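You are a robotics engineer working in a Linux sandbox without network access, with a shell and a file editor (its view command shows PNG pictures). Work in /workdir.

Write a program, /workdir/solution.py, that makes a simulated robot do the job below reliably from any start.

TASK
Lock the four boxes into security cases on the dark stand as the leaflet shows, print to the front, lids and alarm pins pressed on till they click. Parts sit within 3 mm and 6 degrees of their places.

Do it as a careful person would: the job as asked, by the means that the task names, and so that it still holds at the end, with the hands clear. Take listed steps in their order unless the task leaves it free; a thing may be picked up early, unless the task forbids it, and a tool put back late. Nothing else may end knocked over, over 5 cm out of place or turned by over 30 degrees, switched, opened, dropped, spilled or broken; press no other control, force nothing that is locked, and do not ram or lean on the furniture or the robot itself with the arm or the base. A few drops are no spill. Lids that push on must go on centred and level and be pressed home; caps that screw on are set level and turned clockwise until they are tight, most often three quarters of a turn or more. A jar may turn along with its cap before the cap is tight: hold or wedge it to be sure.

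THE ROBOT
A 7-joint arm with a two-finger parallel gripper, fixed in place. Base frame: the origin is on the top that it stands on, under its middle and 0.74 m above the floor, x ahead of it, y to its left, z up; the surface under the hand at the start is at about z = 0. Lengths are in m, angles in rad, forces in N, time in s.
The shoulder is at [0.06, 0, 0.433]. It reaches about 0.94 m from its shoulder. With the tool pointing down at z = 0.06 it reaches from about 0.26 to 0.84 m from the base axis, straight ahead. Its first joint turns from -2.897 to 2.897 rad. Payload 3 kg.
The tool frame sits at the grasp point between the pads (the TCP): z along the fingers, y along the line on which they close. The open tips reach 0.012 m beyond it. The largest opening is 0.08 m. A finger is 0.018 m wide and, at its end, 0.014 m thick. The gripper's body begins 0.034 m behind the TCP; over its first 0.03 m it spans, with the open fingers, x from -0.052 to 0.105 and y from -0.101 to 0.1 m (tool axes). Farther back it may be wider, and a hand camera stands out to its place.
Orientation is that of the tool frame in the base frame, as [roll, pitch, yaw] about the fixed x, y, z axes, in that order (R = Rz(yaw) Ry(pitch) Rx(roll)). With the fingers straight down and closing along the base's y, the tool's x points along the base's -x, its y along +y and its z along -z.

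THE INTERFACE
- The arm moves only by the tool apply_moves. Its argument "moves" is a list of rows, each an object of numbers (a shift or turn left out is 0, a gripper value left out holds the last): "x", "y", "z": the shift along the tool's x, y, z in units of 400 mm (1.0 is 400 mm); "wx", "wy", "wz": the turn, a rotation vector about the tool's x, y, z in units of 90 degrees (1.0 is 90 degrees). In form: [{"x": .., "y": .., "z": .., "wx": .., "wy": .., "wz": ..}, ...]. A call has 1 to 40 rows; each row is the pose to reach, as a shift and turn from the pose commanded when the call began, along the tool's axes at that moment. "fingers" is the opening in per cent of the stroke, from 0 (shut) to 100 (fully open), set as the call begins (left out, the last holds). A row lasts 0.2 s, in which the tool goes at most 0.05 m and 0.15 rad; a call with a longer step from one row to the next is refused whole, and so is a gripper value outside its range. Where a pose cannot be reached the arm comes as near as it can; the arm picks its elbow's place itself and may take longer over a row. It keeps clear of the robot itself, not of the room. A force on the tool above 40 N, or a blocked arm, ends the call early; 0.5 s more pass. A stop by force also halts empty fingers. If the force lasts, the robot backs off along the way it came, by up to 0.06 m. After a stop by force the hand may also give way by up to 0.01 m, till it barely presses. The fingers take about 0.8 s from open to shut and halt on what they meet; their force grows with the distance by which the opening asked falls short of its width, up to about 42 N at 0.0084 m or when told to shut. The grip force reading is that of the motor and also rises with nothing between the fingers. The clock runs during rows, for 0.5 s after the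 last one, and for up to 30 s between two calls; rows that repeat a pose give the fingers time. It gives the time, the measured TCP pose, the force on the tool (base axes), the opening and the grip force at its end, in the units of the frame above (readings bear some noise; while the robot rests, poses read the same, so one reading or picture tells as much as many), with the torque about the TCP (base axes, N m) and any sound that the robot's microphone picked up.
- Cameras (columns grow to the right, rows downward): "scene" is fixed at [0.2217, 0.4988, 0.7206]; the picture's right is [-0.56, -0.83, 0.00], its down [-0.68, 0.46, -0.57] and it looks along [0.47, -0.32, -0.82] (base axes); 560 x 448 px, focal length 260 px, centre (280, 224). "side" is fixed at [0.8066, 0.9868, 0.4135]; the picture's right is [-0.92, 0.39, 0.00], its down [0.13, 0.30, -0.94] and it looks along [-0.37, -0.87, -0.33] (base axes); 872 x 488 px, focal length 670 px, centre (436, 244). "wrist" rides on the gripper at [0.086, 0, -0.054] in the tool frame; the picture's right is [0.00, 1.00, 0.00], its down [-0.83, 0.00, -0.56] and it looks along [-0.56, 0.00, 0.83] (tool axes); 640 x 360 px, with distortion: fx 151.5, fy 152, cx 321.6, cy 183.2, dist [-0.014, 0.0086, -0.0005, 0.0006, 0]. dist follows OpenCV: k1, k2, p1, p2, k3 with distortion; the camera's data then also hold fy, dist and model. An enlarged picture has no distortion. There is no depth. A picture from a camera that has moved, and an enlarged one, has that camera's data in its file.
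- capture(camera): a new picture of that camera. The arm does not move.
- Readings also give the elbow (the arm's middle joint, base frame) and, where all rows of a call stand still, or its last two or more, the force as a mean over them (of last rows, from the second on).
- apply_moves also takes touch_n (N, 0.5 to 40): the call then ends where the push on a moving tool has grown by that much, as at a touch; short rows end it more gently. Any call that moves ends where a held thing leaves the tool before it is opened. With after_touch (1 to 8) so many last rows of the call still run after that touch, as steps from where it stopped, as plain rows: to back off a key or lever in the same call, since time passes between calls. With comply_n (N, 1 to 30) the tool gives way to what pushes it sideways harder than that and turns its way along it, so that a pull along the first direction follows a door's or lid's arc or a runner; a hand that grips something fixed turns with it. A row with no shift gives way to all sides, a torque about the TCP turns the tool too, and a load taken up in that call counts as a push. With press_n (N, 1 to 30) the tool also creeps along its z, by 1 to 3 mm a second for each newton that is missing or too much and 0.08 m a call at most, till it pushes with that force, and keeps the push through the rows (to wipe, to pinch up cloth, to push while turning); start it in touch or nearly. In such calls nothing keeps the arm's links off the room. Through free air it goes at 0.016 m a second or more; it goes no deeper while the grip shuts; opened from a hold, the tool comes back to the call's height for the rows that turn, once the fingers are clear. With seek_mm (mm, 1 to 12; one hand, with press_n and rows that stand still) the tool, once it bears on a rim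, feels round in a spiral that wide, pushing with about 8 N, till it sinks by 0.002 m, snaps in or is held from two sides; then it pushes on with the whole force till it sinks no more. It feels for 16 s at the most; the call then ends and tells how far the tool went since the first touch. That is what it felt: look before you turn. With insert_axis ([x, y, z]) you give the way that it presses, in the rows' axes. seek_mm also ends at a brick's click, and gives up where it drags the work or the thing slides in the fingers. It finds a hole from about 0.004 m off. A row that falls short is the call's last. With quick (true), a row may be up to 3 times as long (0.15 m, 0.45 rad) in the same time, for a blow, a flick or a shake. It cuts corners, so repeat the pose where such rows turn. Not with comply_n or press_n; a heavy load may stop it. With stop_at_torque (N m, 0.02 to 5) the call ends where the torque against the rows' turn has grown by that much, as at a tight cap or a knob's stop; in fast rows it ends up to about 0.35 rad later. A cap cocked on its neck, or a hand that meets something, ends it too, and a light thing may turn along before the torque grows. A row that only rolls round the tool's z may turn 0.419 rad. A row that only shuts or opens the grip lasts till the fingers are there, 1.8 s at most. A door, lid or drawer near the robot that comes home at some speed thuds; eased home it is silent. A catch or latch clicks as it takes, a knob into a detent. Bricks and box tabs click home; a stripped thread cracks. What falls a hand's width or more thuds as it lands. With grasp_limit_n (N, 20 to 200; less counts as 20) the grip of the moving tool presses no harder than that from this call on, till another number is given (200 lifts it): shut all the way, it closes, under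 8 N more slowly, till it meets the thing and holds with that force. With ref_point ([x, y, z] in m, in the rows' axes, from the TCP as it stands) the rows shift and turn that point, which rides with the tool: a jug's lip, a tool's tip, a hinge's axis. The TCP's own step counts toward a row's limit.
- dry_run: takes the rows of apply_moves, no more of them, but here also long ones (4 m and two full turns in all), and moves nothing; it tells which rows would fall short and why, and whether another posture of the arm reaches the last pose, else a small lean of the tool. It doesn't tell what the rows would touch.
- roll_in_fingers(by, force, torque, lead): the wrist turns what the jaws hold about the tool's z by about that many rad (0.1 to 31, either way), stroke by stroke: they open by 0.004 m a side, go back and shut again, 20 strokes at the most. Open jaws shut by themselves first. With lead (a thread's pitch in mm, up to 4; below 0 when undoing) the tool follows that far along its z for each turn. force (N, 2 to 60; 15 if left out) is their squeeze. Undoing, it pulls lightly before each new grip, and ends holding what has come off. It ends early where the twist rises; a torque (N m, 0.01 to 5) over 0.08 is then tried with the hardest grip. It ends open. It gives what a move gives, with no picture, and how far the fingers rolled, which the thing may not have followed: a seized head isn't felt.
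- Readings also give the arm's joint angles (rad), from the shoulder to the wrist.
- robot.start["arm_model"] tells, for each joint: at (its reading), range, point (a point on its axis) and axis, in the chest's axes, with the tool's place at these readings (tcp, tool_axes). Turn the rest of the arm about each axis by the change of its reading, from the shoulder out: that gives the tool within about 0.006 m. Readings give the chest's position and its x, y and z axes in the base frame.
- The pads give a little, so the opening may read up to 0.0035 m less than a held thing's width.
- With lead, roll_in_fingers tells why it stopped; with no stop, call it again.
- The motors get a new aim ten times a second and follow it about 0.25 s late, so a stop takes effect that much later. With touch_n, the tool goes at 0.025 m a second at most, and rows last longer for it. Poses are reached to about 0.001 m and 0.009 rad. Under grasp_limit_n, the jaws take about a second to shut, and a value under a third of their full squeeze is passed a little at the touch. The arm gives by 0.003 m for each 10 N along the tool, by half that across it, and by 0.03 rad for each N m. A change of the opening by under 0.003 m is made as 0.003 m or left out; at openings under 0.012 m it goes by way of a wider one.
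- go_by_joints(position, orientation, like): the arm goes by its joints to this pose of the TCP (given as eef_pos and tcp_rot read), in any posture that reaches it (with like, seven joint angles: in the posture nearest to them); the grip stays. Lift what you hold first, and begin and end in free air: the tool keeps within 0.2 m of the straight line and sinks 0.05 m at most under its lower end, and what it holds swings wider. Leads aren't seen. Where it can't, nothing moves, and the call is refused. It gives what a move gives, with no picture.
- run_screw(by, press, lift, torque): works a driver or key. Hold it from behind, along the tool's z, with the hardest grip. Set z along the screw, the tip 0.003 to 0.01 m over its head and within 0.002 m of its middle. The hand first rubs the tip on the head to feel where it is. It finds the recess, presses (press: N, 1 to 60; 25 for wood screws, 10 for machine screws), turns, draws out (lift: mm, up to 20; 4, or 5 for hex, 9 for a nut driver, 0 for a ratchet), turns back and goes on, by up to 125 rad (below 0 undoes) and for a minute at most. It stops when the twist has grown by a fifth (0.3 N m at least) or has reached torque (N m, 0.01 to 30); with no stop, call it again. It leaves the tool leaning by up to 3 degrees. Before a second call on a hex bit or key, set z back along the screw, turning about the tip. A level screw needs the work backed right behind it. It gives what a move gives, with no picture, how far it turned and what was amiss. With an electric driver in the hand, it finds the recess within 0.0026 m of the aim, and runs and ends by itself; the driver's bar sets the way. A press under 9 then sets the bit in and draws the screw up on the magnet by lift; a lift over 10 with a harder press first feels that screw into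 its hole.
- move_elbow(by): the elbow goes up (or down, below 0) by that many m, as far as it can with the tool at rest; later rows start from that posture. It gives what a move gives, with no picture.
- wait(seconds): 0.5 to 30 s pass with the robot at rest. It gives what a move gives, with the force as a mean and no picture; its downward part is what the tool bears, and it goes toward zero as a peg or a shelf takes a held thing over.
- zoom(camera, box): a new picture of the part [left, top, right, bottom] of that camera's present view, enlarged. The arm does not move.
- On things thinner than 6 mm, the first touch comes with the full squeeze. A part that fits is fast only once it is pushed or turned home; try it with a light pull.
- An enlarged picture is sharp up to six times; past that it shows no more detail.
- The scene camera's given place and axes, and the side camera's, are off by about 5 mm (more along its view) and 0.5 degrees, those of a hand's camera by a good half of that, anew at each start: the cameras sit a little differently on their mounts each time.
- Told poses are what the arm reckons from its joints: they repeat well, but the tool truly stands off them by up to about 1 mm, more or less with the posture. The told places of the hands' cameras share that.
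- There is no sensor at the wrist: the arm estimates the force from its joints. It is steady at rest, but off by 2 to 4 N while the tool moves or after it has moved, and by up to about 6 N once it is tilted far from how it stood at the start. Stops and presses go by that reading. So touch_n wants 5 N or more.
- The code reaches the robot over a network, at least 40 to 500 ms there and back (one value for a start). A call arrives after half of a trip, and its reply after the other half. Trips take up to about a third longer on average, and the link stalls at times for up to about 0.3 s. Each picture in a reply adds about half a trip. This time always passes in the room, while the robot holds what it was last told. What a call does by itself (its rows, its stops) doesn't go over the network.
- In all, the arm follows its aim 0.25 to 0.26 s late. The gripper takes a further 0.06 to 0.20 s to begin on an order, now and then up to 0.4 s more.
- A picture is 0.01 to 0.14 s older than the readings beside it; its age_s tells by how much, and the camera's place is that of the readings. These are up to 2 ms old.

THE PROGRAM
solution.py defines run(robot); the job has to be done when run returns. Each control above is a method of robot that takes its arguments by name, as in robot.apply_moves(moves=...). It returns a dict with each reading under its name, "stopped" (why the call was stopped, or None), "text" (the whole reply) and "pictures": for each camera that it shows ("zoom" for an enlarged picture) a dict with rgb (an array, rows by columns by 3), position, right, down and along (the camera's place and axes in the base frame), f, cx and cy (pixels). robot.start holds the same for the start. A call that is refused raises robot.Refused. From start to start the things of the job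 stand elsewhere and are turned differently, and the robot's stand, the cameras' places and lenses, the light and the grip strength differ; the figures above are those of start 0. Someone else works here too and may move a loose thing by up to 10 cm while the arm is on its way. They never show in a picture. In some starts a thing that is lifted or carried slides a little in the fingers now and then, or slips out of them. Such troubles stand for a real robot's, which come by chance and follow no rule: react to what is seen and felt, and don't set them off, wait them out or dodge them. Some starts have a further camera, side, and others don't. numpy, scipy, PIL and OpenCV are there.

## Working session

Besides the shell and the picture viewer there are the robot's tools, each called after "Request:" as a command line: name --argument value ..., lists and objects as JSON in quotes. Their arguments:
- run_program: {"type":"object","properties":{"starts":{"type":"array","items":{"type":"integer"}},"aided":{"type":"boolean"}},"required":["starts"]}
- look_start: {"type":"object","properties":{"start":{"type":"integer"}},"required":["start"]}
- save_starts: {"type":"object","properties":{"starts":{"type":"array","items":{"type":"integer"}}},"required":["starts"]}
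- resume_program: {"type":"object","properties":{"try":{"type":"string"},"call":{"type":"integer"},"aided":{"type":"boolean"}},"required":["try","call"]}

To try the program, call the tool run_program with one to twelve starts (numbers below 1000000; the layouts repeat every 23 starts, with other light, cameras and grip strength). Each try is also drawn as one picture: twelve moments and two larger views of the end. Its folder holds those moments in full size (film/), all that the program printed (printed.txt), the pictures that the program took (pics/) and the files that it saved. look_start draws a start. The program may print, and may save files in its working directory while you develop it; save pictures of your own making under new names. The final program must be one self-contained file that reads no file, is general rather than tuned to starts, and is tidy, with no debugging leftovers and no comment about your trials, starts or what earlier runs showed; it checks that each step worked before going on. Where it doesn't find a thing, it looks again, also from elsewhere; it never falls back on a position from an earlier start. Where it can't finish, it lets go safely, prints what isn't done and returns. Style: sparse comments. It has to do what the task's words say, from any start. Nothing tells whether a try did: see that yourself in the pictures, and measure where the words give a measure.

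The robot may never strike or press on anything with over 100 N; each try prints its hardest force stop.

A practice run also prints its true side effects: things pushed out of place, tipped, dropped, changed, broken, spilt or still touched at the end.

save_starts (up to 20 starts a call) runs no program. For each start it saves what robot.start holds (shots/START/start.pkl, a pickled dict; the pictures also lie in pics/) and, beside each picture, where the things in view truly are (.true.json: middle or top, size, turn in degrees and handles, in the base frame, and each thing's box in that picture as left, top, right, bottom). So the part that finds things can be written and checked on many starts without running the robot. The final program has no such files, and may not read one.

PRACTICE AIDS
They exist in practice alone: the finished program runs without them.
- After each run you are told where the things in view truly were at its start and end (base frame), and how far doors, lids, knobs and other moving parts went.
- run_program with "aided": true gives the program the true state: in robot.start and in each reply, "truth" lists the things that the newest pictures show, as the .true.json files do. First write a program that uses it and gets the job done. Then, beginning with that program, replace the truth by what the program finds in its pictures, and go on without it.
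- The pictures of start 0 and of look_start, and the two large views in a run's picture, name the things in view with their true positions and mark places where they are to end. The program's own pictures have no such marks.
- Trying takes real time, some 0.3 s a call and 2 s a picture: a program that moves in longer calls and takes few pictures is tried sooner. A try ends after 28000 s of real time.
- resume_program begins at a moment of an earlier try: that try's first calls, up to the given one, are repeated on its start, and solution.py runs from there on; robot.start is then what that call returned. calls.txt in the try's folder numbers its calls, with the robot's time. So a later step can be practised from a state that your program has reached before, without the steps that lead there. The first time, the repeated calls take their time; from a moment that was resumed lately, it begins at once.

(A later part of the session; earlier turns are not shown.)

```bash
cd /workdir; cat src/p9_job.py
```

```text
# ---------------------------------------------------------------- the job

HOVER, LIFT, PATIENCE = .04, .07, 12
ORDER = (CASES['wide'], CASES['tall'], BOXES['tall'], BOXES['wide'], LIDS['wide'], LIDS['tall'], PIN)
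NUDGES = ((0, 0), (.0015, 0), (-.0015, 0), (.003, 0), (-.003, 0), (0, .0012), (0, -.0012))


class Step:
    """Where a part is to go: its pose in its seat (or on the table), and how deep it goes in.

    A final step is one that the leaflet shows; the others only set a part down for a while.
    """

    def __init__(self, kind, seat, spot, depth=0, final=False):
        self.kind, self.seat, self.spot, self.depth, self.final = kind, seat, spot, depth, final
        self.press = final and kind in (PIN, *LIDS.values())
        # The fingers do not fit into a case, so a box slides the last of its way.
        self.slide = .0225 if final and kind in BOXES.values() else 0
        self.entry = depth - self.slide

    def home(self):
        return self.seat.T @ self.spot if self.seat else self.spot

    def release(self):
        return raised(self.home(), self.slide)

    def guides(self, part):
        """Whether the part has gone in far enough to fall into place."""
        D = inv(self.home()) @ part.T
        return self.final and np.linalg.norm(D[:2, 3]) < .004 and D[2, 3] < self.depth - .004

    def holds(self, part):
        """Whether the part is in this place, or lacks only the last push."""
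        D = inv(self.home()) @ part.T
        height, lean = (self.depth + .002, .14) if self.press else (.005 if self.slide else .0035, .06)
        return (np.linalg.norm(D[:2, 3]) < .004 and abs(D[2, 3]) < height and np.arccos(min(D[2, 2], 1)) < lean
                and (self.kind is PIN or abs(yaw_of(D)) < .1))


class Plan:
    """The cheapest grip for taking a part to a step, given the ratings of all grips at both ends."""

    def __init__(self, part, step, grips, take, put, skew=np.eye(4)):
        total = grips.cost + take[0] + put[0] + .1 * np.fmax(np.abs(take[2] - put[2]).max(1) - 1.5, 0)
        total += sum(np.abs(grips.T - T)[:, :3, :3].max((1, 2)) < .2 for T in part.bad_grips)
        g = total.argmin()
        self.part, self.step, self.cost = part, step, total[g]
        self.choice, self.width, self.opening = grips.T[g], grips.width[g], grips.opening[g]
        self.grip, self.q_take, self.q_put = inv(part.T) @ take[1][g], take[2][g], put[2][g]
        self.tightness = put[0][g] if np.isfinite(self.cost) else -1
        self.held = inv(take[1][g]) @ skew @ part.T
        self.spin = inv(step.release()) @ put[1][g] @ self.held


class Planner:
    """Decides which part goes where next, and by which grip."""

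    def __init__(self, scene):
        self.scene, self.grips = scene, {kind: Grips.holding(kind) for kind in ORDER}

    def loose(self, kind):
        return [t for t in self.scene.known() if t.kind is kind and not t.fitted and t.troubles < PATIENCE]

    def steps(self, kind):
        """The places for the parts of a kind, as far as the steps before them are done."""
        def fitted(wanted):
            return [t for t in self.scene.things if t.kind is wanted and t.fitted]

        if kind is PIN:
            return [Step(kind, lid, frame((a + HOLE_OUT, 0, CAP)), SHANK, True)
                    for size, (a, _, _) in HALVES.items() for lid in fitted(LIDS[size])]
        size = kind.name.split()[0]
        if kind is CASES[size]:
            return [Step(kind, self.scene.stand, frame((x, ROWS[size], POCKET_FLOOR)), STAND_TOP - POCKET_FLOOR, True)
                    for x in COLUMNS]
        if kind is BOXES[size]:
            return [Step(kind, case, frame(FLOOR * Z), HALVES[size][2] - FLOOR, True) for case in fitted(CASES[size])]
        return [Step(kind, box.seat, frame(HALVES[size][2] * Z), PLUG, True) for box in fitted(BOXES[size])]

    def open_steps(self, kind):
        placed = [t.T for t in self.scene.known(*self.loose(kind)) if t.kind is kind]
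        return [s for s in self.steps(kind) if all(apart(T, s.home())[0] > .03 for T in placed)]

    def plans(self, parts, steps, most):
        grips, scene = self.grips[steps[0].kind], self.scene
        takes = [grips.rate(p.T, LIFT, scene.room(p), most) for p in parts]
        room = scene.room(*[p for p in parts if p.stray])
        puts = [grips.rate(s.release(), max(s.entry + .025, HOVER), room, most) for s in steps]
        return [[Plan(p, s, grips, take, put) for p, take in zip(parts, takes)] for s, put in zip(steps, puts)]

    def share_out(self, parts, steps):
        """Pairs parts with like steps, and gives the plan for the tightest place, which is best done first."""
        n = min(len(parts), len(steps))
        pairings = [list(zip(rows, columns)) for rows in itertools.combinations(range(len(steps)), n)
                    for columns in itertools.permutations(range(len(parts)), n)]
        for most in (.4, 1.4, np.inf):
            table = self.plans(parts, steps, most)
            best = min(([table[i][j] for i, j in pairs] for pairs in pairings),
                       key=lambda plans: sum(min(p.cost, 100) ** 2 for p in plans))
            if max(p.cost for p in best) < most + .4:
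                break
        return max(best, key=lambda p: p.tightness)

    def choose(self, steps):
        """The next move toward these like steps. Parts that have strayed come first, by way of the table if need be."""
        kind, stand = steps[0].kind, self.scene.stand
        for part in (p for other in ORDER if other is not kind for p in self.loose(other) if p.stray):
            if Blocks.of((-.14, .14, -.085, .085, 0, .2)).at(stand.T).gap(part.kind.hull.at(part.T)) < 0:
                return self.regrasp(part)
        parts = self.loose(kind)
        if stray := next((p for p in parts if p.stray), None):
            plan = self.share_out([stray], steps)
            return plan if plan.cost < 2.5 else self.regrasp(stray, steps, plan)
        if kind is CASES['tall'] and (plan := self.make_way(steps)):
            return plan
        plan = self.share_out(parts, steps)
        return plan if np.isfinite(plan.cost) else self.regrasp(min(parts, key=lambda p: p.troubles), steps)

    def pockets(self, part):
        """The free places for a part in its tray."""
        scene, kind = self.scene, part.kind
        steps = [Step(kind, tray, frame(spot), SHANK if kind is PIN else .012)
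                 for tray in scene.trays.values() for other, spot in tray.kind.parts if other is kind]
        return [s for s in steps if kind.hull.at(raised(s.home(), s.depth)).gap(scene.room(part, s.seat)) > .002]

    def perches(self, part, up):
        """Places to set a part down with that side up: on the table, or a pin in its rack."""
        scene, kind, steps = self.scene, part.kind, []
        if kind is PIN and up[2] > .5:
            return self.pockets(part)
        for spot, yaw in itertools.product(scene.free_spots(), np.arange(8) * np.pi / 4):
            T = frame(turn=(yaw + yaw_of(scene.stand.T)) * Z) @ upright(up)
            corners = kind.hull.at(T).corners()
            T[:3, 3] = spot - np.r_[(corners.min(0) + corners.max(0))[:2] / 2, corners[:, 2].min()]
            steps.append(Step(kind, None, T))
        standing = Blocks.join([MOUNT] + [t.kind.hull.at(t.T) for t in scene.known(part)])
        return [s for s in steps if kind.hull.at(s.home()).gap(standing) > .012]

    def reach_for(self, part, room):
        """Rates the grips on a part. One that lies too far out is gripped askew, and turns as the fingers shut."""
        middle = part.middle()
        for angle in (0, .08, .16, .24):
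            skew = frame(middle + .03 * angle * Z, angle * unit(np.cross(middle - SHOULDER, Z))) @ frame(-middle)
            take = self.grips[part.kind].rate(skew @ part.T, LIFT, room, np.inf)
            if np.isfinite(take[0]).any():
                break
        return take, skew

    def regrasp(self, part, steps=(), direct=None):
        """A plan that sets a part down where it is easier to take to these steps, or the direct one if as good."""
        kind, grips, room = part.kind, self.grips[part.kind], self.scene.room(part)
        take, skew = self.reach_for(part, room)
        options = [(direct.cost, direct)] if direct else []
        # Last of all, a part that cannot be turned where it lies is taken to an easier place as it is.
        present = max(SIDES, key=lambda up: up @ part.T[2, :3])
        for rank, up in enumerate([*kind.rests] + [present] * all(rest @ present < .5 for rest in kind.rests)):
            plans = [Plan(part, s, grips, take, grips.rate(s.home(), s.depth + HOVER, room, np.inf, take[0], 50), skew)
                     for s in self.perches(part, up)]
            for plan in sorted((p for p in plans if np.isfinite(p.cost)), key=lambda p: p.cost)[:4]:
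                later = Thing(kind, plan.step.home())
                later.stray = True
                onward = min(row[0].cost for row in self.imagine([part], [later], steps, 4)) if steps else 0
                options.append((.5 + plan.cost + min(onward, 6 + rank) + rank, plan))
            if any(cost < 3 + rank for cost, _ in options):
                break
        cost, plan = min(options, key=lambda o: o[0], default=(np.inf, None))
        if not np.isfinite(cost):
            part.troubles += 3
            raise Trouble(f'no grip on the {kind.name}')
        return plan

    def imagine(self, gone, come, steps, most):
        """The plans for the first thing that would come, were the others there too and some things gone."""
        things = self.scene.things
        self.scene.things = [t for t in things if t not in gone] + come
        table = self.plans(come[:1], steps, most)
        self.scene.things = things
        return table

    def make_way(self, blockers):
        """Moves to the emptied side of the case tray the wide lids that the tall cases would bar the hand from."""
        scene, kind = self.scene, LIDS['wide']
        tray, cases = scene.trays['case tray'], [t for t in scene.things if t.kind is blockers[0].kind and not t.fitted]
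        steps = [Step(kind, t, frame(HALVES['wide'][2] * Z), PLUG, True)
                 for t in scene.things if t.kind is CASES['wide'] and t.fitted]
        spots = [Step(kind, tray, frame((x, -.035, .016 + PLUG), yaw * Z))
                 for x in (.1, .04, -.02, -.08) for yaw in (np.pi / 2, -np.pi / 2)]

        def later(lid, T, most):
            come = [Thing(kind, T)] + [Thing(b.kind, b.home()) for b in blockers]
            return max((row[0].cost for row in self.imagine([lid] + cases, come, steps, most)), default=0)

        for lid in self.loose(kind):
            if lid.seat is not tray and later(lid, lid.T, .8) > .8:
                free = [s for s in spots if kind.hull.at(s.home()).gap(scene.room(lid, tray)) > .005]
                for most in (.6, np.inf) if free else ():
                    for plan in sorted((row[0] for row in self.plans([lid], free, most)), key=lambda p: p.cost):
                        if plan.cost < most and later(lid, plan.step.home(), most) < most:
                            return plan
                if lid.stray:
                    return self.regrasp(lid, steps)
        return None

    def pull_out(self):
        """A plan that slides the empty stand out a little, if a pin's place is too near the trunk for the hand."""
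        scene, stand = self.scene, self.scene.stand
        holes = np.array([(x + HALVES[size][0] + HOLE_OUT, y, 0) for size, y in ROWS.items() for x in COLUMNS])

        def lack(T):
            return (.155 - np.linalg.norm((place(T, holes) - SHOULDER)[..., :2], axis=-1).min(-1)).clip(0)

        if lack(stand.T) < .012 or stand.troubles > 2 or len(scene.family(stand)) > 1:
            return None
        x, y, turn = np.reshape(np.meshgrid(*[np.linspace(-1, 1, 11)] * 3), (3, -1, 1))
        goals = stand.T @ frame(.03 * (x * X + y * Y), .15 * turn * Z)
        gaps = STAND.hull.at(goals).gap(Blocks.join([t.kind.hull.at(t.T) for t in scene.known(stand)]))
        change = np.where(x * x + y * y < 1.3, x * x + y * y + turn * turn, np.inf)[:, 0]
        cost = 300 * lack(goals) + squeeze(gaps, .005, .015) + change / 2
        grips, step = Grips.sliding(), Step(STAND, None, goals[cost.argmin()])
        take, put = (grips.rate(T, HOVER, scene.room(stand), np.inf) for T in (stand.T, step.home()))
        plan = Plan(stand, step, grips, take, put)
        return plan if np.isfinite(cost.min() + plan.cost) else None

    def way_down(self, plan, held, q, back):
        """A plan that sets down the part that is in the hand, or puts it back into its tray."""
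        part, room = plan.part, self.scene.room(plan.part)
        grip = Grips(part.kind, [(inv(held), plan.width, 0)], .012)
        take = np.zeros(1), [part.T @ inv(held)], q[None]
        for steps in [self.pockets(part)] * back + [self.perches(part, up) for up in part.kind.rests]:
            plans = [Plan(part, s, grip, take, grip.rate(s.home(), s.depth + HOVER, room, np.inf)) for s in steps]
            if plans and np.isfinite((best := min(plans, key=lambda p: p.cost)).cost):
                return best
        raise Trouble(f'no place to set the {part.kind.name} down')


class Job:
    def __init__(self, robot):
        self.arm = Arm(robot)
        self.scene = Scene(robot, self.arm)
        self.planner = Planner(self.scene)
        self.plan = self.held = None
        self.doubt, self.moved, self.snags = False, False, 0

    def approach(self, part, grip, q, opening):
        """Takes the hand over a part and looks at it once more; gives the tool's pose at the part."""
        arm, scene = self.arm, self.scene
        arm.travel(part.T @ grip, q, HOVER, scene.room())
        if apart(arm.T, part.T @ grip)[0] > HOVER + .05:
            arm.glide(raised(part.T @ grip, HOVER + .02), opening)
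        if arm.width < opening - .003:
            arm.grip(opening)
        view = scene.look_at(part)
        if not any(scene.find(view, part, spread) for spread in (SHIFTED, FAR_OFF)):
            raise Moved(f'the {part.kind.name} is not where it was')
        return part.T @ grip

    def grasp(self, plan):
        """Shuts the fingers on a thing; false, with the hand drawn back, if they miss it."""
        arm, part = self.arm, plan.part
        tool = self.approach(part, plan.grip, plan.q_take, plan.opening)
        way = unit(Z - tool[2, 1] * tool[:3, 1])
        arm.glide(frame((.02 + .01 * part.stray) * way) @ tool, plan.opening)
        if abs(arm.width - plan.opening) > .003:
            arm.grip(plan.opening)
        if arm.feel(tool, .005, 9) or apart(arm.T, tool)[0] < .0025:
            arm.grip(0)
            if -.004 < arm.width - plan.width < .003:
                return True
            arm.grip(plan.opening)
        arm.rise(.03, way)
        return False

    def pick(self, plan):
        if not self.grasp(plan):
            self.scene.lose(plan.part)
            raise Trouble(f'the fingers missed the {plan.part.kind.name}')
        self.held, self.arm.least_width = plan.held, max(plan.width - .006, plan.width / 3)
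        plan.part.seat, plan.part.stuck, self.snags = None, False, 0

    def slide(self, plan):
        """Draws the stand over the table; where it ends is seen afterwards."""
        arm, stand = self.arm, plan.part
        self.plan, self.doubt = plan, True
        stand.troubles += 1
        if self.grasp(plan):
            if arm.follow(steady(arm.aim, plan.step.home() @ plan.grip, .0015)):
                stand.T = plan.step.home()
            arm.grip(plan.opening)

    def sight_in(self, plan, trust):
        """Sees how the part lies in the fingers and where its seat is; gives the tool's pose that joins them."""
        arm, scene, part, step = self.arm, self.scene, plan.part, plan.step
        part.T = arm.T @ self.held
        view = scene.look(np.concatenate([place(part.T, part.kind.edges), place(step.home(), part.kind.edges)]), .02)
        if not scene.find_held(view, part, trust) and step.final:
            raise Trouble(f'the {part.kind.name} is not seen in the fingers')
        self.held = inv(arm.T) @ part.T
        if step.seat and not scene.align([view], step.seat.root()):
            raise Moved(f'the {step.seat.root().kind.name} is not where it was')
        if step.seat and step.seat.kind.zones:
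            scene.find(view, step.seat, SEATED)
        return step.release() @ plan.spin @ inv(self.held)

    def press(self, tool, clicks):
        """Pushes harder and harder till one more click is heard; gives how far the tool stayed above its home."""
        arm = self.arm
        for beyond in (.005, .0075, .0105):
            if arm.clicks > clicks or not arm.follow(steady(arm.aim, raised(tool, -beyond), .003)):
                break
        height = (arm.T - tool)[2, 3]
        arm.follow(steady(arm.aim, raised(tool, .001), .005))
        return height

    def lower(self, tool, step):
        """Lowers the held part into its seat, short of the last push; false if it catches at the mouth."""
        arm, entry = self.arm, step.entry
        above, inside = raised(tool, entry + .004), raised(tool, entry - .004 if entry else -.002)
        arm.glide(raised(tool, entry + .016))
        load = arm.force[2]
        free = arm.follow(steady(arm.aim, above, .005) + steady(above, inside, .002), touch_n=8)
        free = free and not (step.slide and arm.force[2] > load + 3.5)
        if free and entry > PLUG:
            free = arm.feel(raised(tool, .002 * step.press), .005, 16 if step.press else 10)
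        # A part that is well in is not pulled back, for it could take its seat along.
        return free or not entry or entry - (arm.T - tool)[2, 3] > min(.45 * entry, .015)

    def put(self, plan):
        arm, scene, part, step = self.arm, self.scene, plan.part, plan.step
        entry, tool = step.entry, step.release() @ plan.spin @ inv(self.held)
        arm.travel(tool, plan.q_put, entry + .02, scene.room(part), part.kind.hull.at(self.held))
        if apart(arm.T, tool)[0] > entry + .045:
            arm.glide(raised(tool, entry + .025))
        clicks = arm.clicks
        for along, across in NUDGES:
            tool = self.sight_in(plan, 0 if along or across else .05)
            tool[:3, 3] += along * unit(np.cross(tool[:3, 1], Z)) + across * tool[:3, 1]
            if self.lower(tool, step):
                break
            arm.glide(raised(tool, entry + .02))
        else:
            raise Trouble(f'the {part.kind.name} does not go in')
        if step.press and apart(arm.T, tool)[0] < .006:
            self.press(tool, clicks)
        arm.grip(plan.opening)
        part.T, part.seat, part.stray, self.held = step.home(), step.seat, step.home()[2, 2] < .9, None
        part.fitted = step.press and arm.clicks > clicks
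        arm.rise(HOVER)
        if not (part.fitted or step.press and part.kind is PIN):
            self.check(part, step)

    def check(self, part, step):
        """Looks whether the part that was let go is in its place."""
        scene, view = self.scene, self.scene.look_at(part)
        spreads = (SNUG, PLACED) if step.final else (STANDING,)
        if not any(scene.find(view, part, spread) and (step.holds(part) or not step.final) for spread in spreads):
            scene.lose(part)
            raise Trouble(f'the {part.kind.name} did not end in its place')
        if step.final and not step.press:
            part.T, part.fitted = step.home(), True

    def push_home(self, part, step):
        """Presses a lid or pin that lies in its place with the shut fingertips."""
        arm, pushes = self.arm, Grips.pressing(part.kind)
        part.T = step.home()
        rating = pushes.rate(part.T, HOVER, self.scene.room(part), np.inf)
        self.plan = plan = Plan(part, step, pushes, rating, rating)
        if not np.isfinite(plan.cost):
            raise Trouble(f'no room to press the {part.kind.name}')
        arm.grip(0)
        arm.travel(part.T @ plan.grip, plan.q_take, HOVER, self.scene.room())
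        tool, clicks = part.T @ plan.grip, arm.clicks
        arm.glide(raised(tool, step.depth + .004))
        arm.feel(raised(tool, .002), .003, 16)
        down = apart(arm.T, tool)[0] < .006 and abs(self.press(tool, clicks)) < .003
        arm.rise(HOVER)
        if arm.clicks == clicks and not down:
            part.stuck = True
            self.scene.lose(part)
            raise Trouble(f'the {part.kind.name} does not go down')
        # What stays silent at its full depth, time and again, has clicked before.
        if arm.clicks == clicks and part.troubles < 3:
            raise Trouble(f'the {part.kind.name} does not click')

    def set_down(self):
        """Frees the hand: at a fit place if that works, else by letting go at the first touch below."""
        self.snags += 1
        if self.snags > 2:
            return self.let_go()
        # When the stand has moved, a place that seemed free on the table may not be.
        self.plan = self.planner.way_down(self.plan, self.held, self.arm.q, self.moved and self.plan.step.final)
        self.put(self.plan)

    def let_go(self):
        arm, part = self.arm, self.plan.part
        arm.feel(raised(arm.aim, -arm.aim[2, 3]), .005, 6)
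        arm.grip(self.plan.opening)
        part.T, self.held = arm.T @ self.held, None
        self.scene.lose(part)

    def advance(self):
        """Does the next thing; false when nothing is left that can be done."""
        scene, planner = self.scene, self.planner
        if self.held is not None:
            self.set_down()
        elif lost := next((t for t in scene.things if t.lost and t.troubles < PATIENCE), None):
            if not scene.track_down(lost):
                lost.troubles += 4
                print(f'the {lost.kind.name} is not found')
        elif self.doubt:
            self.doubt = False
            scene.review(scene.go_aloft())
        elif plan := planner.pull_out():
            self.slide(plan)
        elif steps := next((s for kind in ORDER if planner.loose(kind) and (s := planner.open_steps(kind))), None):
            for part, step in itertools.product(planner.loose(steps[0].kind), steps):
                if step.holds(part) and not part.stuck:
                    if step.press:
                        self.push_home(part, step)
                    part.T, part.seat, part.fitted, part.stray = step.home(), step.seat, True, False
                    return True
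            for part in (t for t in scene.known() if t.stray and t.kind is not PIN):
                scene.settle(part)
            self.plan = planner.choose(steps)
            self.plan.part.troubles += not self.plan.step.final
            self.pick(self.plan)
            self.put(self.plan)
        else:
            return False
        return True

    def recover(self, trouble):
        """Takes stock after a step that did not work."""
        arm, least = self.arm, self.arm.least_width
        arm.least_width, self.doubt, self.moved = -1, True, isinstance(trouble, Moved)
        arm.follow([arm.aim])
        slipped = self.held is not None and arm.width <= least
        if self.plan:
            self.plan.part.troubles += 1
            self.plan.part.bad_grips += [self.plan.choice] * (not slipped)
        if self.held is not None:
            self.plan.part.T, arm.least_width = arm.T @ self.held, -1 if slipped else least
        if slipped:
            part, step, self.held = self.plan.part, self.plan.step, None
            if step.guides(part):
                part.T, part.seat = step.home(), step.seat
            else:
                self.scene.lose(part)

    def work(self):
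        self.scene.survey()
        for _ in range(150):
            try:
                if not self.advance():
                    return
            except (Trouble, self.arm.robot.Refused) as trouble:
                print(trouble)
                self.recover(trouble)

    def stand_clear(self):
        """Lets go of anything still held, as low down as it can, and takes the hand up."""
        self.arm.least_width = -1
        if self.held is not None:
            self.let_go()
        self.arm.rise(.1)

    def undone(self):
        fitted = [t.kind for t in self.scene.things if t.fitted]
        counts = {kind.name: (4 if kind is PIN else 2) - fitted.count(kind) for kind in ORDER}
        return ', '.join(f'{count} x {name}' for name, count in counts.items() if count)


def run(robot):
    job = Job(robot)
    for stage in (job.work, job.stand_clear):
        try:
            stage()
        except Exception as error:
            print(f'Stopped: {error}')
    print(f'Not in place: {job.undone()}.' if job.undone() else 'All four boxes are locked in their cases.')
```

```bash
cd /workdir; cat src/p1_geometry.py src/p2_things.py src/p3_arm.py
```

```text
"""Locks the four boxes into security cases: cases, boxes, lids, pins, in the leaflet's order.

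Things are found by fitting their edges in the pictures. In each thing's own frame x points to
the right as seen from the front, y to the back and z up. Lengths are in m.
"""
import contextlib
import itertools

import cv2
import numpy as np
from scipy.spatial.transform import Rotation

X, Y, Z = np.eye(3)
SIDES = np.array([X, Y, Z, -X, -Y, -Z])


class Trouble(Exception):
    """A step that did not work."""


class NoWay(Trouble):
    """A place that the arm cannot get to."""


class Moved(Trouble):
    """A thing that is not where it was."""


# ---------------------------------------------------------------- geometry

def frame(shift=(0, 0, 0), turn=(0, 0, 0)):
    shift, turn = np.broadcast_arrays(np.asarray(shift, float), np.asarray(turn, float))
    T = np.zeros(shift.shape[:-1] + (4, 4))
    T[..., :3, :3] = Rotation.from_rotvec(turn.reshape(-1, 3).copy()).as_matrix().reshape(T[..., :3, :3].shape)
    T[..., :3, 3], T[..., 3, 3] = shift, 1
    return T


def axes(x, y, z, origin):
    T = np.zeros(np.shape(x)[:-1] + (4, 4))
    T[..., :3, :] = np.stack(np.broadcast_arrays(x, y, z, origin), -1)
    T[..., 3, 3] = 1
    return T


def inv(T):
    return np.linalg.inv(T)


def place(T, points):
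    return points @ np.swapaxes(T[..., :3, :3], -1, -2) + (T[:3, 3] if T.ndim == 2 else T[..., None, :3, 3])


def raised(T, height):
    return frame(np.multiply.outer(height, Z)) @ T


def turn_of(T):
    return Rotation.from_matrix(T[:3, :3]).as_rotvec()


def yaw_of(T):
    return np.arctan2(T[1, 0] - T[0, 1], T[0, 0] + T[1, 1])


def apart(A, B):
    """Distance and angle between two poses."""
    return np.linalg.norm(A[:3, 3] - B[:3, 3]), np.linalg.norm(turn_of(inv(A) @ B))


def dot(a, b):
    return (a * b).sum(-1)


def unit(v):
    return v / np.maximum(np.linalg.norm(v, axis=-1, keepdims=True), 1e-12)


class Blocks:
    """Oriented boxes, each a centre frame and half sizes."""

    def __init__(self, T, half):
        self.T, self.half = T, half

    @staticmethod
    def of(*bounds):
        b = np.reshape(bounds, (-1, 3, 2)).astype(float)
        return Blocks(frame(b.mean(2)), (b[..., 1] - b[..., 0]) / 2)

    @staticmethod
    def join(many):
        many = [Blocks.of(), *many]
        return Blocks(np.concatenate([b.T for b in many]), np.concatenate([b.half for b in many]))

    def at(self, T):
        return Blocks(T[..., None, :, :] @ self.T, self.half)

    def corners(self):
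        return place(self.T, self.half[:, None] * np.array(list(itertools.product((-1, 1), repeat=3)))).reshape(-1, 3)

    def near(self, points, reach):
        keep = self.distances(points.reshape(-1, 3)).min(0) < reach
        return Blocks(self.T[keep], self.half[keep])

    def distances(self, points):
        """Signed distance of each point (..., 3) from each box."""
        local = np.einsum('...ni,...nij->...nj', points[..., None, :] - self.T[..., :3, 3], self.T[..., :3, :3])
        out = np.abs(local) - self.half
        return np.linalg.norm(np.maximum(out, 0), axis=-1) + np.minimum(out.max(-1), 0)

    def gap(self, other):
        """Least gap between these boxes (in any number of poses) and the others, by separating axes."""
        M = inv(self.T)[..., None, :, :] @ other.T
        R, t = M[..., :3, :3], M[..., :3, 3, None]
        Q, a, b = np.abs(R), self.half[..., None, :, None], other.half[:, None, :]
        p, q = [1, 2, 0], [2, 0, 1]
        own = (np.abs(t) - a)[..., 0] - (Q * b).sum(-1)
        theirs = np.abs((R * t).sum(-2)) - (Q * a).sum(-2) - other.half
        crossed = (np.abs(t[..., q, :] * R[..., p, :] - t[..., p, :] * R[..., q, :])
                   - a[..., p, :] * Q[..., q, :] - a[..., q, :] * Q[..., p, :]
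                   - b[..., p] * Q[..., q] - b[..., q] * Q[..., p])
        crossed = np.where(Q < .99, crossed / np.sqrt(np.maximum(1 - Q ** 2, .01)), -1)
        gaps = np.maximum(np.maximum(own, theirs).max(-1), crossed.max((-1, -2)))
        return gaps.min((-1, -2), initial=1)

    def hide(self, eye, points, slack=.0003):
        """Which points lie behind a box as seen from the eye."""
        back = inv(self.T)
        start = place(back, eye[None])
        way = place(back, points) - start
        way[np.abs(way) < 1e-9] = 1e-9
        half = self.half[:, None] - slack
        t0, t1 = (-half - start) / way, (half - start) / way
        enter, leave = np.minimum(t0, t1).max(-1), np.maximum(t0, t1).min(-1)
        return ((enter < leave) & (enter < 1) & (leave > 0)).any(0)


# ---------------------------------------------------------------- the things

WALL, FLOOR, TAB, TAB_HALF, HOLE_OUT, CAP, PLUG = .003, .004, .022, .01, .011, .014, .007
STAND_TOP, POCKET_FLOOR, PLAY = .026, .008, .00075
HEAD, HEAD_RADIUS, SHANK, SHANK_RADIUS = .0155, .0094, .0315, .0022
HALVES = {'tall': (.025, .02, .102), 'wide': (.041, .017, .07)}
ROWS, COLUMNS = {'wide': -.04, 'tall': .04}, (-.07, .055)


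def ring(x0, x1, y0, y1, z):
    corners = [(x0, y0, z), (x1, y0, z), (x1, y1, z), (x0, y1, z)]
    return list(zip(corners, corners[1:] + corners[:1]))


def uprights(x0, x1, y0, y1, z0, z1):
    return [((x, y, z0), (x, y, z1)) for x in (x0, x1) for y in (y0, y1)]


def cuboid(*b):
    return ring(*b[:5]) + ring(*b[:4], b[5]) + uprights(*b)


def circle(x, z, radius, n=16):
    a = np.linspace(0, 2 * np.pi, n + 1)
    points = np.c_[x + radius * np.cos(a) / np.cos(np.pi / n), radius * np.sin(a) / np.cos(np.pi / n), z + 0 * a]
    return list(zip(points, points[1:]))


class Kind:
    """A shape: edges that show, solids that hide, and a hull to keep clear of.

    Parts also have zones to grip (bounds, closing axes, depths of the fingertips), rests (directions that
    may point up when they are set down, best first), and some have rounds (cylinders whose outlines show),
    a hue (degrees, least saturation), or pale patches of print.
    """

    def __init__(self, name, edges, solids, hull=None, zones=(), rests=(), rounds=(), hue=None, patches=None):
        self.name, self.zones, self.rests = name, zones, rests
        self.rounds, self.hue, self.patches = rounds, hue, patches
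        self.edges = np.reshape(edges, (-1, 2, 3)).astype(float)
        heights = self.edges[..., 2]
        self.tops = self.edges[heights.min(1) > heights.max(initial=0) - (.0035 if rounds else .002)]
        self.solids = solids if isinstance(solids, Blocks) else Blocks.of(*solids)
        self.hull = Blocks.of(*hull) if hull else self.solids

    @staticmethod
    def group(members):
        """One shape made of (kind, pose) pairs."""
        whole = Kind(members[0][0].name, np.concatenate([place(T, kind.edges) for kind, T in members]),
                     Blocks.join([kind.solids.at(T) for kind, T in members]))
        whole.tops = np.concatenate([place(T, kind.tops) for kind, T in members])
        return whole


def case_kind(size):
    a, b, h = HALVES[size]
    block, body = (a, a + TAB, -TAB_HALF, TAB_HALF, h - TAB, h - .0002), (-a, a, -b, b, 0, h)
    bar, u, v = .0033, a + .0003, b + .0003
    rim = [(-u, u, -v, bar - v), (-u, u, v - bar, v), (-u, bar - u, -v, v), (u - bar, u, -v, v)]
    posts = [(x, x + bar, y, y + bar, 0, h - WALL) for x in (-u, u - bar) for y in (-v, v - bar)]
    edges = cuboid(*block) + circle(a + HOLE_OUT, h, .0046) + [e for p in posts for e in uprights(*p)]
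    for z in (h, h - WALL):
        edges += ring(-u, u, -v, v, z) + ring(bar - u, u - bar, bar - v, v - bar, z)
    dips = (.016, .012, .0095)
    zones = [(body, (0, 1, 2), dips), ((-a,) + block[1:], (0,), dips)]
    solids = [block] + posts + [r + (h - WALL, h) for r in rim]
    return Kind(size + ' case', edges, solids, [body, block], zones, (Z, X, Y, -Y))


def box_kind(size):
    a, b, h = np.array(HALVES[size]) - (.0045, .0045, .013)
    u, v = a - .0003, b - (.0005 if size == 'wide' else .0002)
    body, seen = (-a, a, -b, b, 0, h), (-u, u, -v, v, .0003, h - .0003)
    hue, *lines = {'tall': ((268, .15), (.012, .06, .0665), (.0165, .0495, .0565), (.01, .0165, .0215)),
                   'wide': ((212, .3), (.0295, .0395, .047), (.0185, .0275, .0355), (.017, .0085, .016))}[size]
    patches = Blocks.of(*[(-w, w, -b - .002, .002 - b, z0, z1) for w, z0, z1 in lines],
                        (-.016, .016, b - .002, b + .002, .007, .025))
    zones = [(body, (0, 1, 2), (.012, .0095))]
    return Kind(size + ' box', cuboid(*seen), [seen], [body], zones, (Z, X, -X, Y, -Y), hue=hue, patches=patches)


def lid_kind(size):
    a, b, _ = HALVES[size]

    def layer(inset, z0, z1):
        return inset - a, a - inset, inset - b, b - inset, z0, z1

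    cap, plug, tab = layer(0, 0, CAP), layer(WALL, -PLUG, 0), (a, a + TAB, -TAB_HALF, TAB_HALF, 0, CAP)
    seen, neck, bevel = layer(.0005, .0004, CAP - .0004), layer(.0033, .002 - PLUG, 0), layer(.0048, -PLUG, 0)
    edges = cuboid(*seen) + cuboid(*tab) + cuboid(*neck) + ring(*bevel[:5])
    edges += circle(a + HOLE_OUT, CAP, .0048) + circle(a + HOLE_OUT, 0, .003)
    zones = [(cap, (1,), (.012,)), (tab, (1,), (.012,)),
             ((-a,) + tab[1:], (0,), (.012,)), (plug[:5] + (CAP,), (2,), (.012,))]
    return Kind(size + ' lid', edges, [seen, tab, neck, bevel], [cap, tab, plug], zones, (Z, X))


def drum(radius, z0, z1):
    a, b = radius * np.cos(np.pi / 16), radius * np.sin(np.pi / 16) + .0003
    return [Blocks.of((-a, a, -b, b, z0, z1)).at(frame(turn=k * np.pi / 8 * Z)) for k in range(8)]


def pin_kind():
    r, s, shoulder, flat = HEAD_RADIUS, SHANK_RADIUS, HEAD - .0032, .0061
    head, shank = (-r, r, -r, r, 0, HEAD), (-s, s, -s, s, -SHANK, 0)
    edges = circle(0, HEAD, flat) + circle(0, shoulder, r, 32) + circle(0, 0, r, 32)
    zones = [(head, (1,), (.013, .016)), (head, (2,), (.0062,)), (shank[:5] + (-.002,), (1,), (.008, .004))]
    return Kind('pin', edges, Blocks.join(drum(r, 0, shoulder) + drum(flat, 0, HEAD)), [head, shank], zones, (Z, X),
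                [(r, 0, shoulder), (s, .002 - SHANK, 0)], hue=(0, .3))


def pocketed(slab, pockets):
    """The solids of a slab with rows of pockets (x0, x1, y0, y1, floor) in it."""
    x0, x1, y0, y1, _, top = slab
    solids, done = [(*slab[:5], pockets[0][4])], y0
    for row in sorted({p[2:4] for p in pockets}):
        cuts = [x0, *sorted(x for p in pockets if p[2:4] == row for x in p[:2]), x1]
        solids.append((x0, x1, done, row[0], 0, top))
        solids += [(*cuts[k:k + 2], row[0] - .001, row[1] + .001, 0, top) for k in range(0, len(cuts), 2)]
        done = row[1]
    return solids + [(x0, x1, done, y1, 0, top)]


def stand_kind():
    slab = (-.13, .13, -.075, .075, 0, STAND_TOP)
    edges, pockets = cuboid(*slab)[4:], []
    for (size, y), x in itertools.product(ROWS.items(), COLUMNS):
        a, b = np.add(HALVES[size][:2], PLAY + .002)
        pockets.append((x - a, x + a, y - b, y + b, POCKET_FLOOR))
        edges += ring(*pockets[-1][:4], STAND_TOP)
        edges += ring(x - a + .002, x + a - .002, y - b + .002, y + b - .002, STAND_TOP - .003)
    return Kind('stand', edges, pocketed(slab, pockets), [slab])


def tray_kind(name, slabs, parts):
    pockets = []
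    for part, (x, y, _) in parts[:4]:
        a, b = part.hull.half[0, :2] + (-.0015 if part in LIDS.values() else .0025)
        pockets.append((x - a, x + a, y - b, y + b, .004))
    edges = [e for s in slabs for e in ring(*s[:4], s[5])] + [e for p in pockets for e in ring(*p[:4], slabs[0][5])]
    tray = Kind(name, edges, pocketed(slabs[0], pockets) + slabs[1:], slabs)
    tray.tops, tray.parts = tray.edges[:4 * len(slabs)], parts
    return tray


def leaflet_kind():
    lean = frame(turn=1.075 * X)
    board = Blocks.of((-.21, .21, 0, .3, -.004, 0)).at(lean)
    leaflet = Kind('leaflet', place(lean, np.array(ring(-.21, .21, 0, .3, 0))), board)
    leaflet.tops = leaflet.edges
    return leaflet


CASES, BOXES, LIDS = ({size: make(size) for size in HALVES} for make in (case_kind, box_kind, lid_kind))
PIN, STAND, LEAFLET = pin_kind(), stand_kind(), leaflet_kind()
TRAYS = [
    tray_kind('box tray', [(-.1055, .1055, -.08, .085, 0, .016), (-.1055, .1055, -.125, -.08, 0, .037)],
              [(BOXES[s], (x, y, .004)) for s, y in ROWS.items() for x in (-.05, .05)]
              + [(PIN, (x, -.105, .037)) for x in (-.075, -.025, .025, .075)]),
    tray_kind('case tray', [(-.119, .121, -.07, .07, 0, .016)],
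              [(CASES[s], (x, y, .004)) for s, y in ROWS.items() for x in (-.0735, .0515)]),
    tray_kind('lid tray', [(-.12, .12, -.065, .065, 0, .012)],
              [(LIDS[s], (x, y, .012)) for s, y in ROWS.items() for x in (-.0735, .0515)]),
]


class Thing:
    """Something on the table, with its pose and the thing that it sits in."""

    def __init__(self, kind, T, seat=None):
        self.kind, self.T, self.seat = kind, T, seat
        self.fitted = self.lost = self.stray = self.stuck = False
        self.troubles, self.bad_grips = 0, []

    def within(self, other):
        return self is other or (self.seat is not None and self.seat.within(other))

    def middle(self):
        return place(self.T, self.kind.hull.T[0, :3, 3])

    def root(self):
        return self if self.seat is None else self.seat.root()


# ---------------------------------------------------------------- the arm's shape

SHOULDER = np.array([.06, 0, .433])
UPPER, KNEE, FORE, WRIST, REACH = .316, .0825, .384, .088, .207
LIMITS = np.array([[-2.862, 2.862], [-1.727, 1.727], [-2.862, 2.862], [.55, 3.036],
                   [-2.862, 2.862], [-.575, 3.124], [-3.647, 2.076]])
BATCH = 200
TIP, PAD_BACK, PAD_HALF, STROKE = .012, -.0045, .009, .08
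CAMERA = frame((.092, 0, -.064), -.597 * Y)
STALK = frame((.056, 0, -.081), -.42 * Y)
HAND = Blocks.join([
    Blocks.of((-.019, .019, -.103, .103, -.06, -.034), (-.023, .023, -.103, .106, -.125, -.06),
              (-.032, .032, -.045, .045, -.11, -.075), (-.053, -.03, -.017, .017, -.081, -.043),
              (-.04, .04, -.09, .045, -.14, -.108)),
    Blocks.of((-.013, .013, -.013, .013, -.013, .013)).at(CAMERA),
    Blocks.of((-.035, .035, -.005, .005, -.005, .005)).at(STALK)])
HAND_FRONT = Blocks(HAND.T[:2], HAND.half[:2])
TABLE = Blocks.of((-2, 2, -2, 2, -.1, 0))
MOUNT = Blocks.of((-.11, .11, -.11, .11, 0, .07), (-.2, .14, -.125, .22, .07, .1), (-.09, .125, -.095, .095, .1, .115),
                  (-.19, -.11, .13, .21, .1, 1.2))
# The arm keeps a little farther from its own plate and trunk than their true size.
PLATE = Blocks(MOUNT.T, MOUNT.half + .005)
CEILING = Blocks.of((-2, 2, -2, 2, .86, 1))
WALLS = Blocks.of((-2, 2, 0, .5, 0, 1), (-2, 2, -.15, .5, .66, 1))
TRUNK = np.array([[.06, 0, z, r] for z, r in ((.12, .084), (.16, .081), (.2, .076), (.24, .072), (.28, .07),
                                              (.32, .07), (.36, .066), (.4, .06))] + [[0, 0, .13, .1]])


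def fingers(width):
    """The two fingers at the given openings, in the tool frame."""
    part = Blocks.of((-PAD_HALF, PAD_HALF, 0, .0145, PAD_BACK, TIP), (-.0105, .0105, .008, .021, -.018, PAD_BACK),
                     (-.0105, .0105, .012, .027, -.034, -.018))
    side = frame(np.multiply.outer(width, Y / 2))[..., None, :, :] @ part.T
    return Blocks(np.concatenate([side, frame(turn=np.pi * Z) @ side], -3), np.tile(part.half, (2, 1)))


def forward(q):
    """Tool pose, balls round the outer links and balls round the shoulder, for joint angles (..., 7)."""
    c, s = np.cos(q)[..., None], np.sin(q)[..., None]
    c, s = np.moveaxis(c, -2, 0), np.moveaxis(s, -2, 0)
    a2 = c[0] * Y - s[0] * X
    a3 = s[1] * (c[0] * X + s[0] * Y) + c[1] * Z
    a4 = c[2] * a2 + s[2] * np.cross(a3, a2)
    ahead = np.cross(a4, a3)
    a5 = c[3] * a3 + s[3] * ahead
    a6 = c[4] * a4 + s[4] * np.cross(a5, a4)
    across = np.cross(a6, a5)
    z, out = c[5] * a5 + s[5] * across, s[5] * a5 - c[5] * across
    x = -c[6] * out - s[6] * np.cross(z, out)
    elbow = SHOULDER + UPPER * a3 + KNEE * ahead
    wrist = elbow + FORE * a5 - KNEE * np.cross(a4, a5)
    flange = wrist + WRIST * out

    def balls(*items):
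        return np.stack([np.concatenate([p, np.full(p.shape[:-1] + (1,), r)], -1) for p, r in items], -2)

    outer = balls((wrist, .05), (wrist + .075 * a6, .05), (wrist - .08 * a5 + .085 * a6, .044),
                  (wrist - .15 * a5 + .07 * a6, .035), (wrist - .23 * a5, .058), (wrist + .045 * out, .05),
                  (flange - .045 * z, .045), (flange, .046), (flange + .055 * z, .046),
                  (elbow + .05 * a4, .06), (elbow - .05 * a4, .06), (SHOULDER + .19 * a3, .06))
    inner = balls((SHOULDER + .065 * a2, .06), (SHOULDER - .065 * a2, .06), (SHOULDER - .04 * a2 - .06 * Z, .06),
                  (SHOULDER + .04 * a2 + .06 * a3, .06))
    return axes(x, np.cross(z, x), z, flange + REACH * z), outer, inner


def postures(T, step=.16):
    """Joint angles (..., n, 7) along all self-motions that give the tool poses T; NaN where there are none."""
    rolls = np.arange(LIMITS[6, 0] + .1, LIMITS[6, 1], step)
    last, bend, flip = (g.ravel() for g in np.meshgrid(rolls, (1, -1), (1, -1)))
    x, y, z, tcp = (T[..., None, :3, k] for k in range(4))
    out = np.sin(last)[:, None] * y - np.cos(last)[:, None] * x
    span = tcp - REACH * z - WRIST * out - SHOULDER
    k0, k1 = UPPER * FORE - KNEE ** 2, KNEE * (UPPER + FORE)
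    stretch = dot(span, span) - UPPER ** 2 - FORE ** 2 - 2 * KNEE ** 2
    span_out, span_z = dot(span, out), dot(span, z)
    with np.errstate(invalid='ignore'):
        q4 = np.arctan2(k1, k0) + np.arccos(stretch / 2 / np.hypot(k0, k1))
        c4, s4 = np.cos(q4)[..., None], np.sin(q4)[..., None]
        along, aside = FORE + UPPER * c4 + KNEE * s4, KNEE * c4 - UPPER * s4 - KNEE
        q6 = np.arctan2(span_out, span_z) + bend * np.arccos(along[..., 0] / np.hypot(span_out, span_z))
        q6 = (q6 + 2) % (2 * np.pi) - 2
        a5 = np.cos(q6)[..., None] * z + np.sin(q6)[..., None] * out
        side = (span - along * a5) / aside
        a3, a4, a6 = c4 * a5 - s4 * side, np.cross(a5, side), np.cross(out, z)
        q1, q2 = np.arctan2(flip * a3[..., 1], flip * a3[..., 0]), flip * np.arccos(a3[..., 2])
    a2 = np.cos(q1)[..., None] * Y - np.sin(q1)[..., None] * X
    q3 = np.arctan2(dot(np.cross(a2, a4), a3), dot(a2, a4))
    q5 = np.arctan2(dot(np.cross(a4, a6), a5), dot(a4, a6))
    return np.stack([q1, q2, q3, q4, q5, q6, last + 0 * q1], -1)


def track(T, q):
    """The posture for the tool pose T that the arm comes to from q with the least motion, or None."""
    for _ in range(25):
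        poses = forward(q + 1e-5 * np.eye(8, 7, -1))[0]
        errors = np.c_[(T - poses)[:, :3, 3], .3 * Rotation.from_matrix((T @ inv(poses))[:, :3, :3]).as_rotvec()]
        if np.linalg.norm(errors[0]) < 1e-4:
            return q
        J = (errors[0] - errors[1:]).T / 1e-5
        give = J * (np.minimum(q - LIMITS[:, 0], LIMITS[:, 1] - q) / .1).clip(.02, 1)
        q = (q + give.T @ np.linalg.solve(J @ give.T + 1e-4 * np.eye(6), errors[0])).clip(*LIMITS.T)
    return None


def arm_gaps(q, room):
    """Gap between the arm's links and the room, and between hand or forearm and the robot's own trunk."""
    T, outer, inner = forward(q)
    to_room = (room.distances(outer[..., :3]) - outer[..., 3:]).min((-1, -2), initial=1)
    trunk = np.concatenate([np.broadcast_to(TRUNK, q.shape[:-1] + TRUNK.shape), inner], -2)
    fore = outer[..., :9, None, :]
    links = np.linalg.norm(fore[..., :3] - trunk[..., None, :, :3], axis=-1) - fore[..., 3] - trunk[..., None, :, 3]
    hand = Blocks.join([HAND, fingers(.03)]).distances(place(inv(T), trunk[..., :3])) - trunk[..., 3:]
    return to_room, np.minimum(links.min((-1, -2)), hand.min((-1, -2)))


def squeeze(gap, least, ample):
    """Cost of a tight gap: 0 when ample, 1 at the least that is allowed, infinite below."""
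    return np.where(gap >= least, (np.maximum(ample - gap, 0) / (ample - least)) ** 2, np.inf)


def best_posture(T, room):
    """For runs of tool poses (n, m, 4, 4): the cost and the joint angles of the easiest posture along each."""
    if len(T) > BATCH:
        return tuple(map(np.concatenate, zip(*[best_posture(T[k:k + BATCH], room) for k in range(0, len(T), BATCH)])))
    q = postures(T)
    slack = np.nan_to_num(np.minimum(q - LIMITS[:, 0], LIMITS[:, 1] - q), nan=-1)
    cost = 1.5 * squeeze(slack, .03, np.array([.4, .3, .4, .2, .5, .35, .4])).sum(-1)
    cost += np.nan_to_num(q ** 2) @ [.01, 0, .1, 0, .1, 0, 0]
    cost = cost.max(1) + .15 * (swing := np.nan_to_num(np.ptp(q, axis=1)).max(-1)) ** 2 + 2 * swing ** 4
    rank = np.argsort(cost, 1)[:, :14]
    cost, q = np.take_along_axis(cost, rank, 1), np.take_along_axis(np.swapaxes(q, 1, 2), rank[..., None, None], 1)
    fine = np.isfinite(cost)
    to_room, to_self = arm_gaps(q[fine], room)
    cost[fine] += (squeeze(to_room, .01, .04) + squeeze(to_self, .012, .04)).max(1)
    pick, rows = cost.argmin(1), np.arange(len(cost))
    return cost[rows, pick], q[rows, pick]
```

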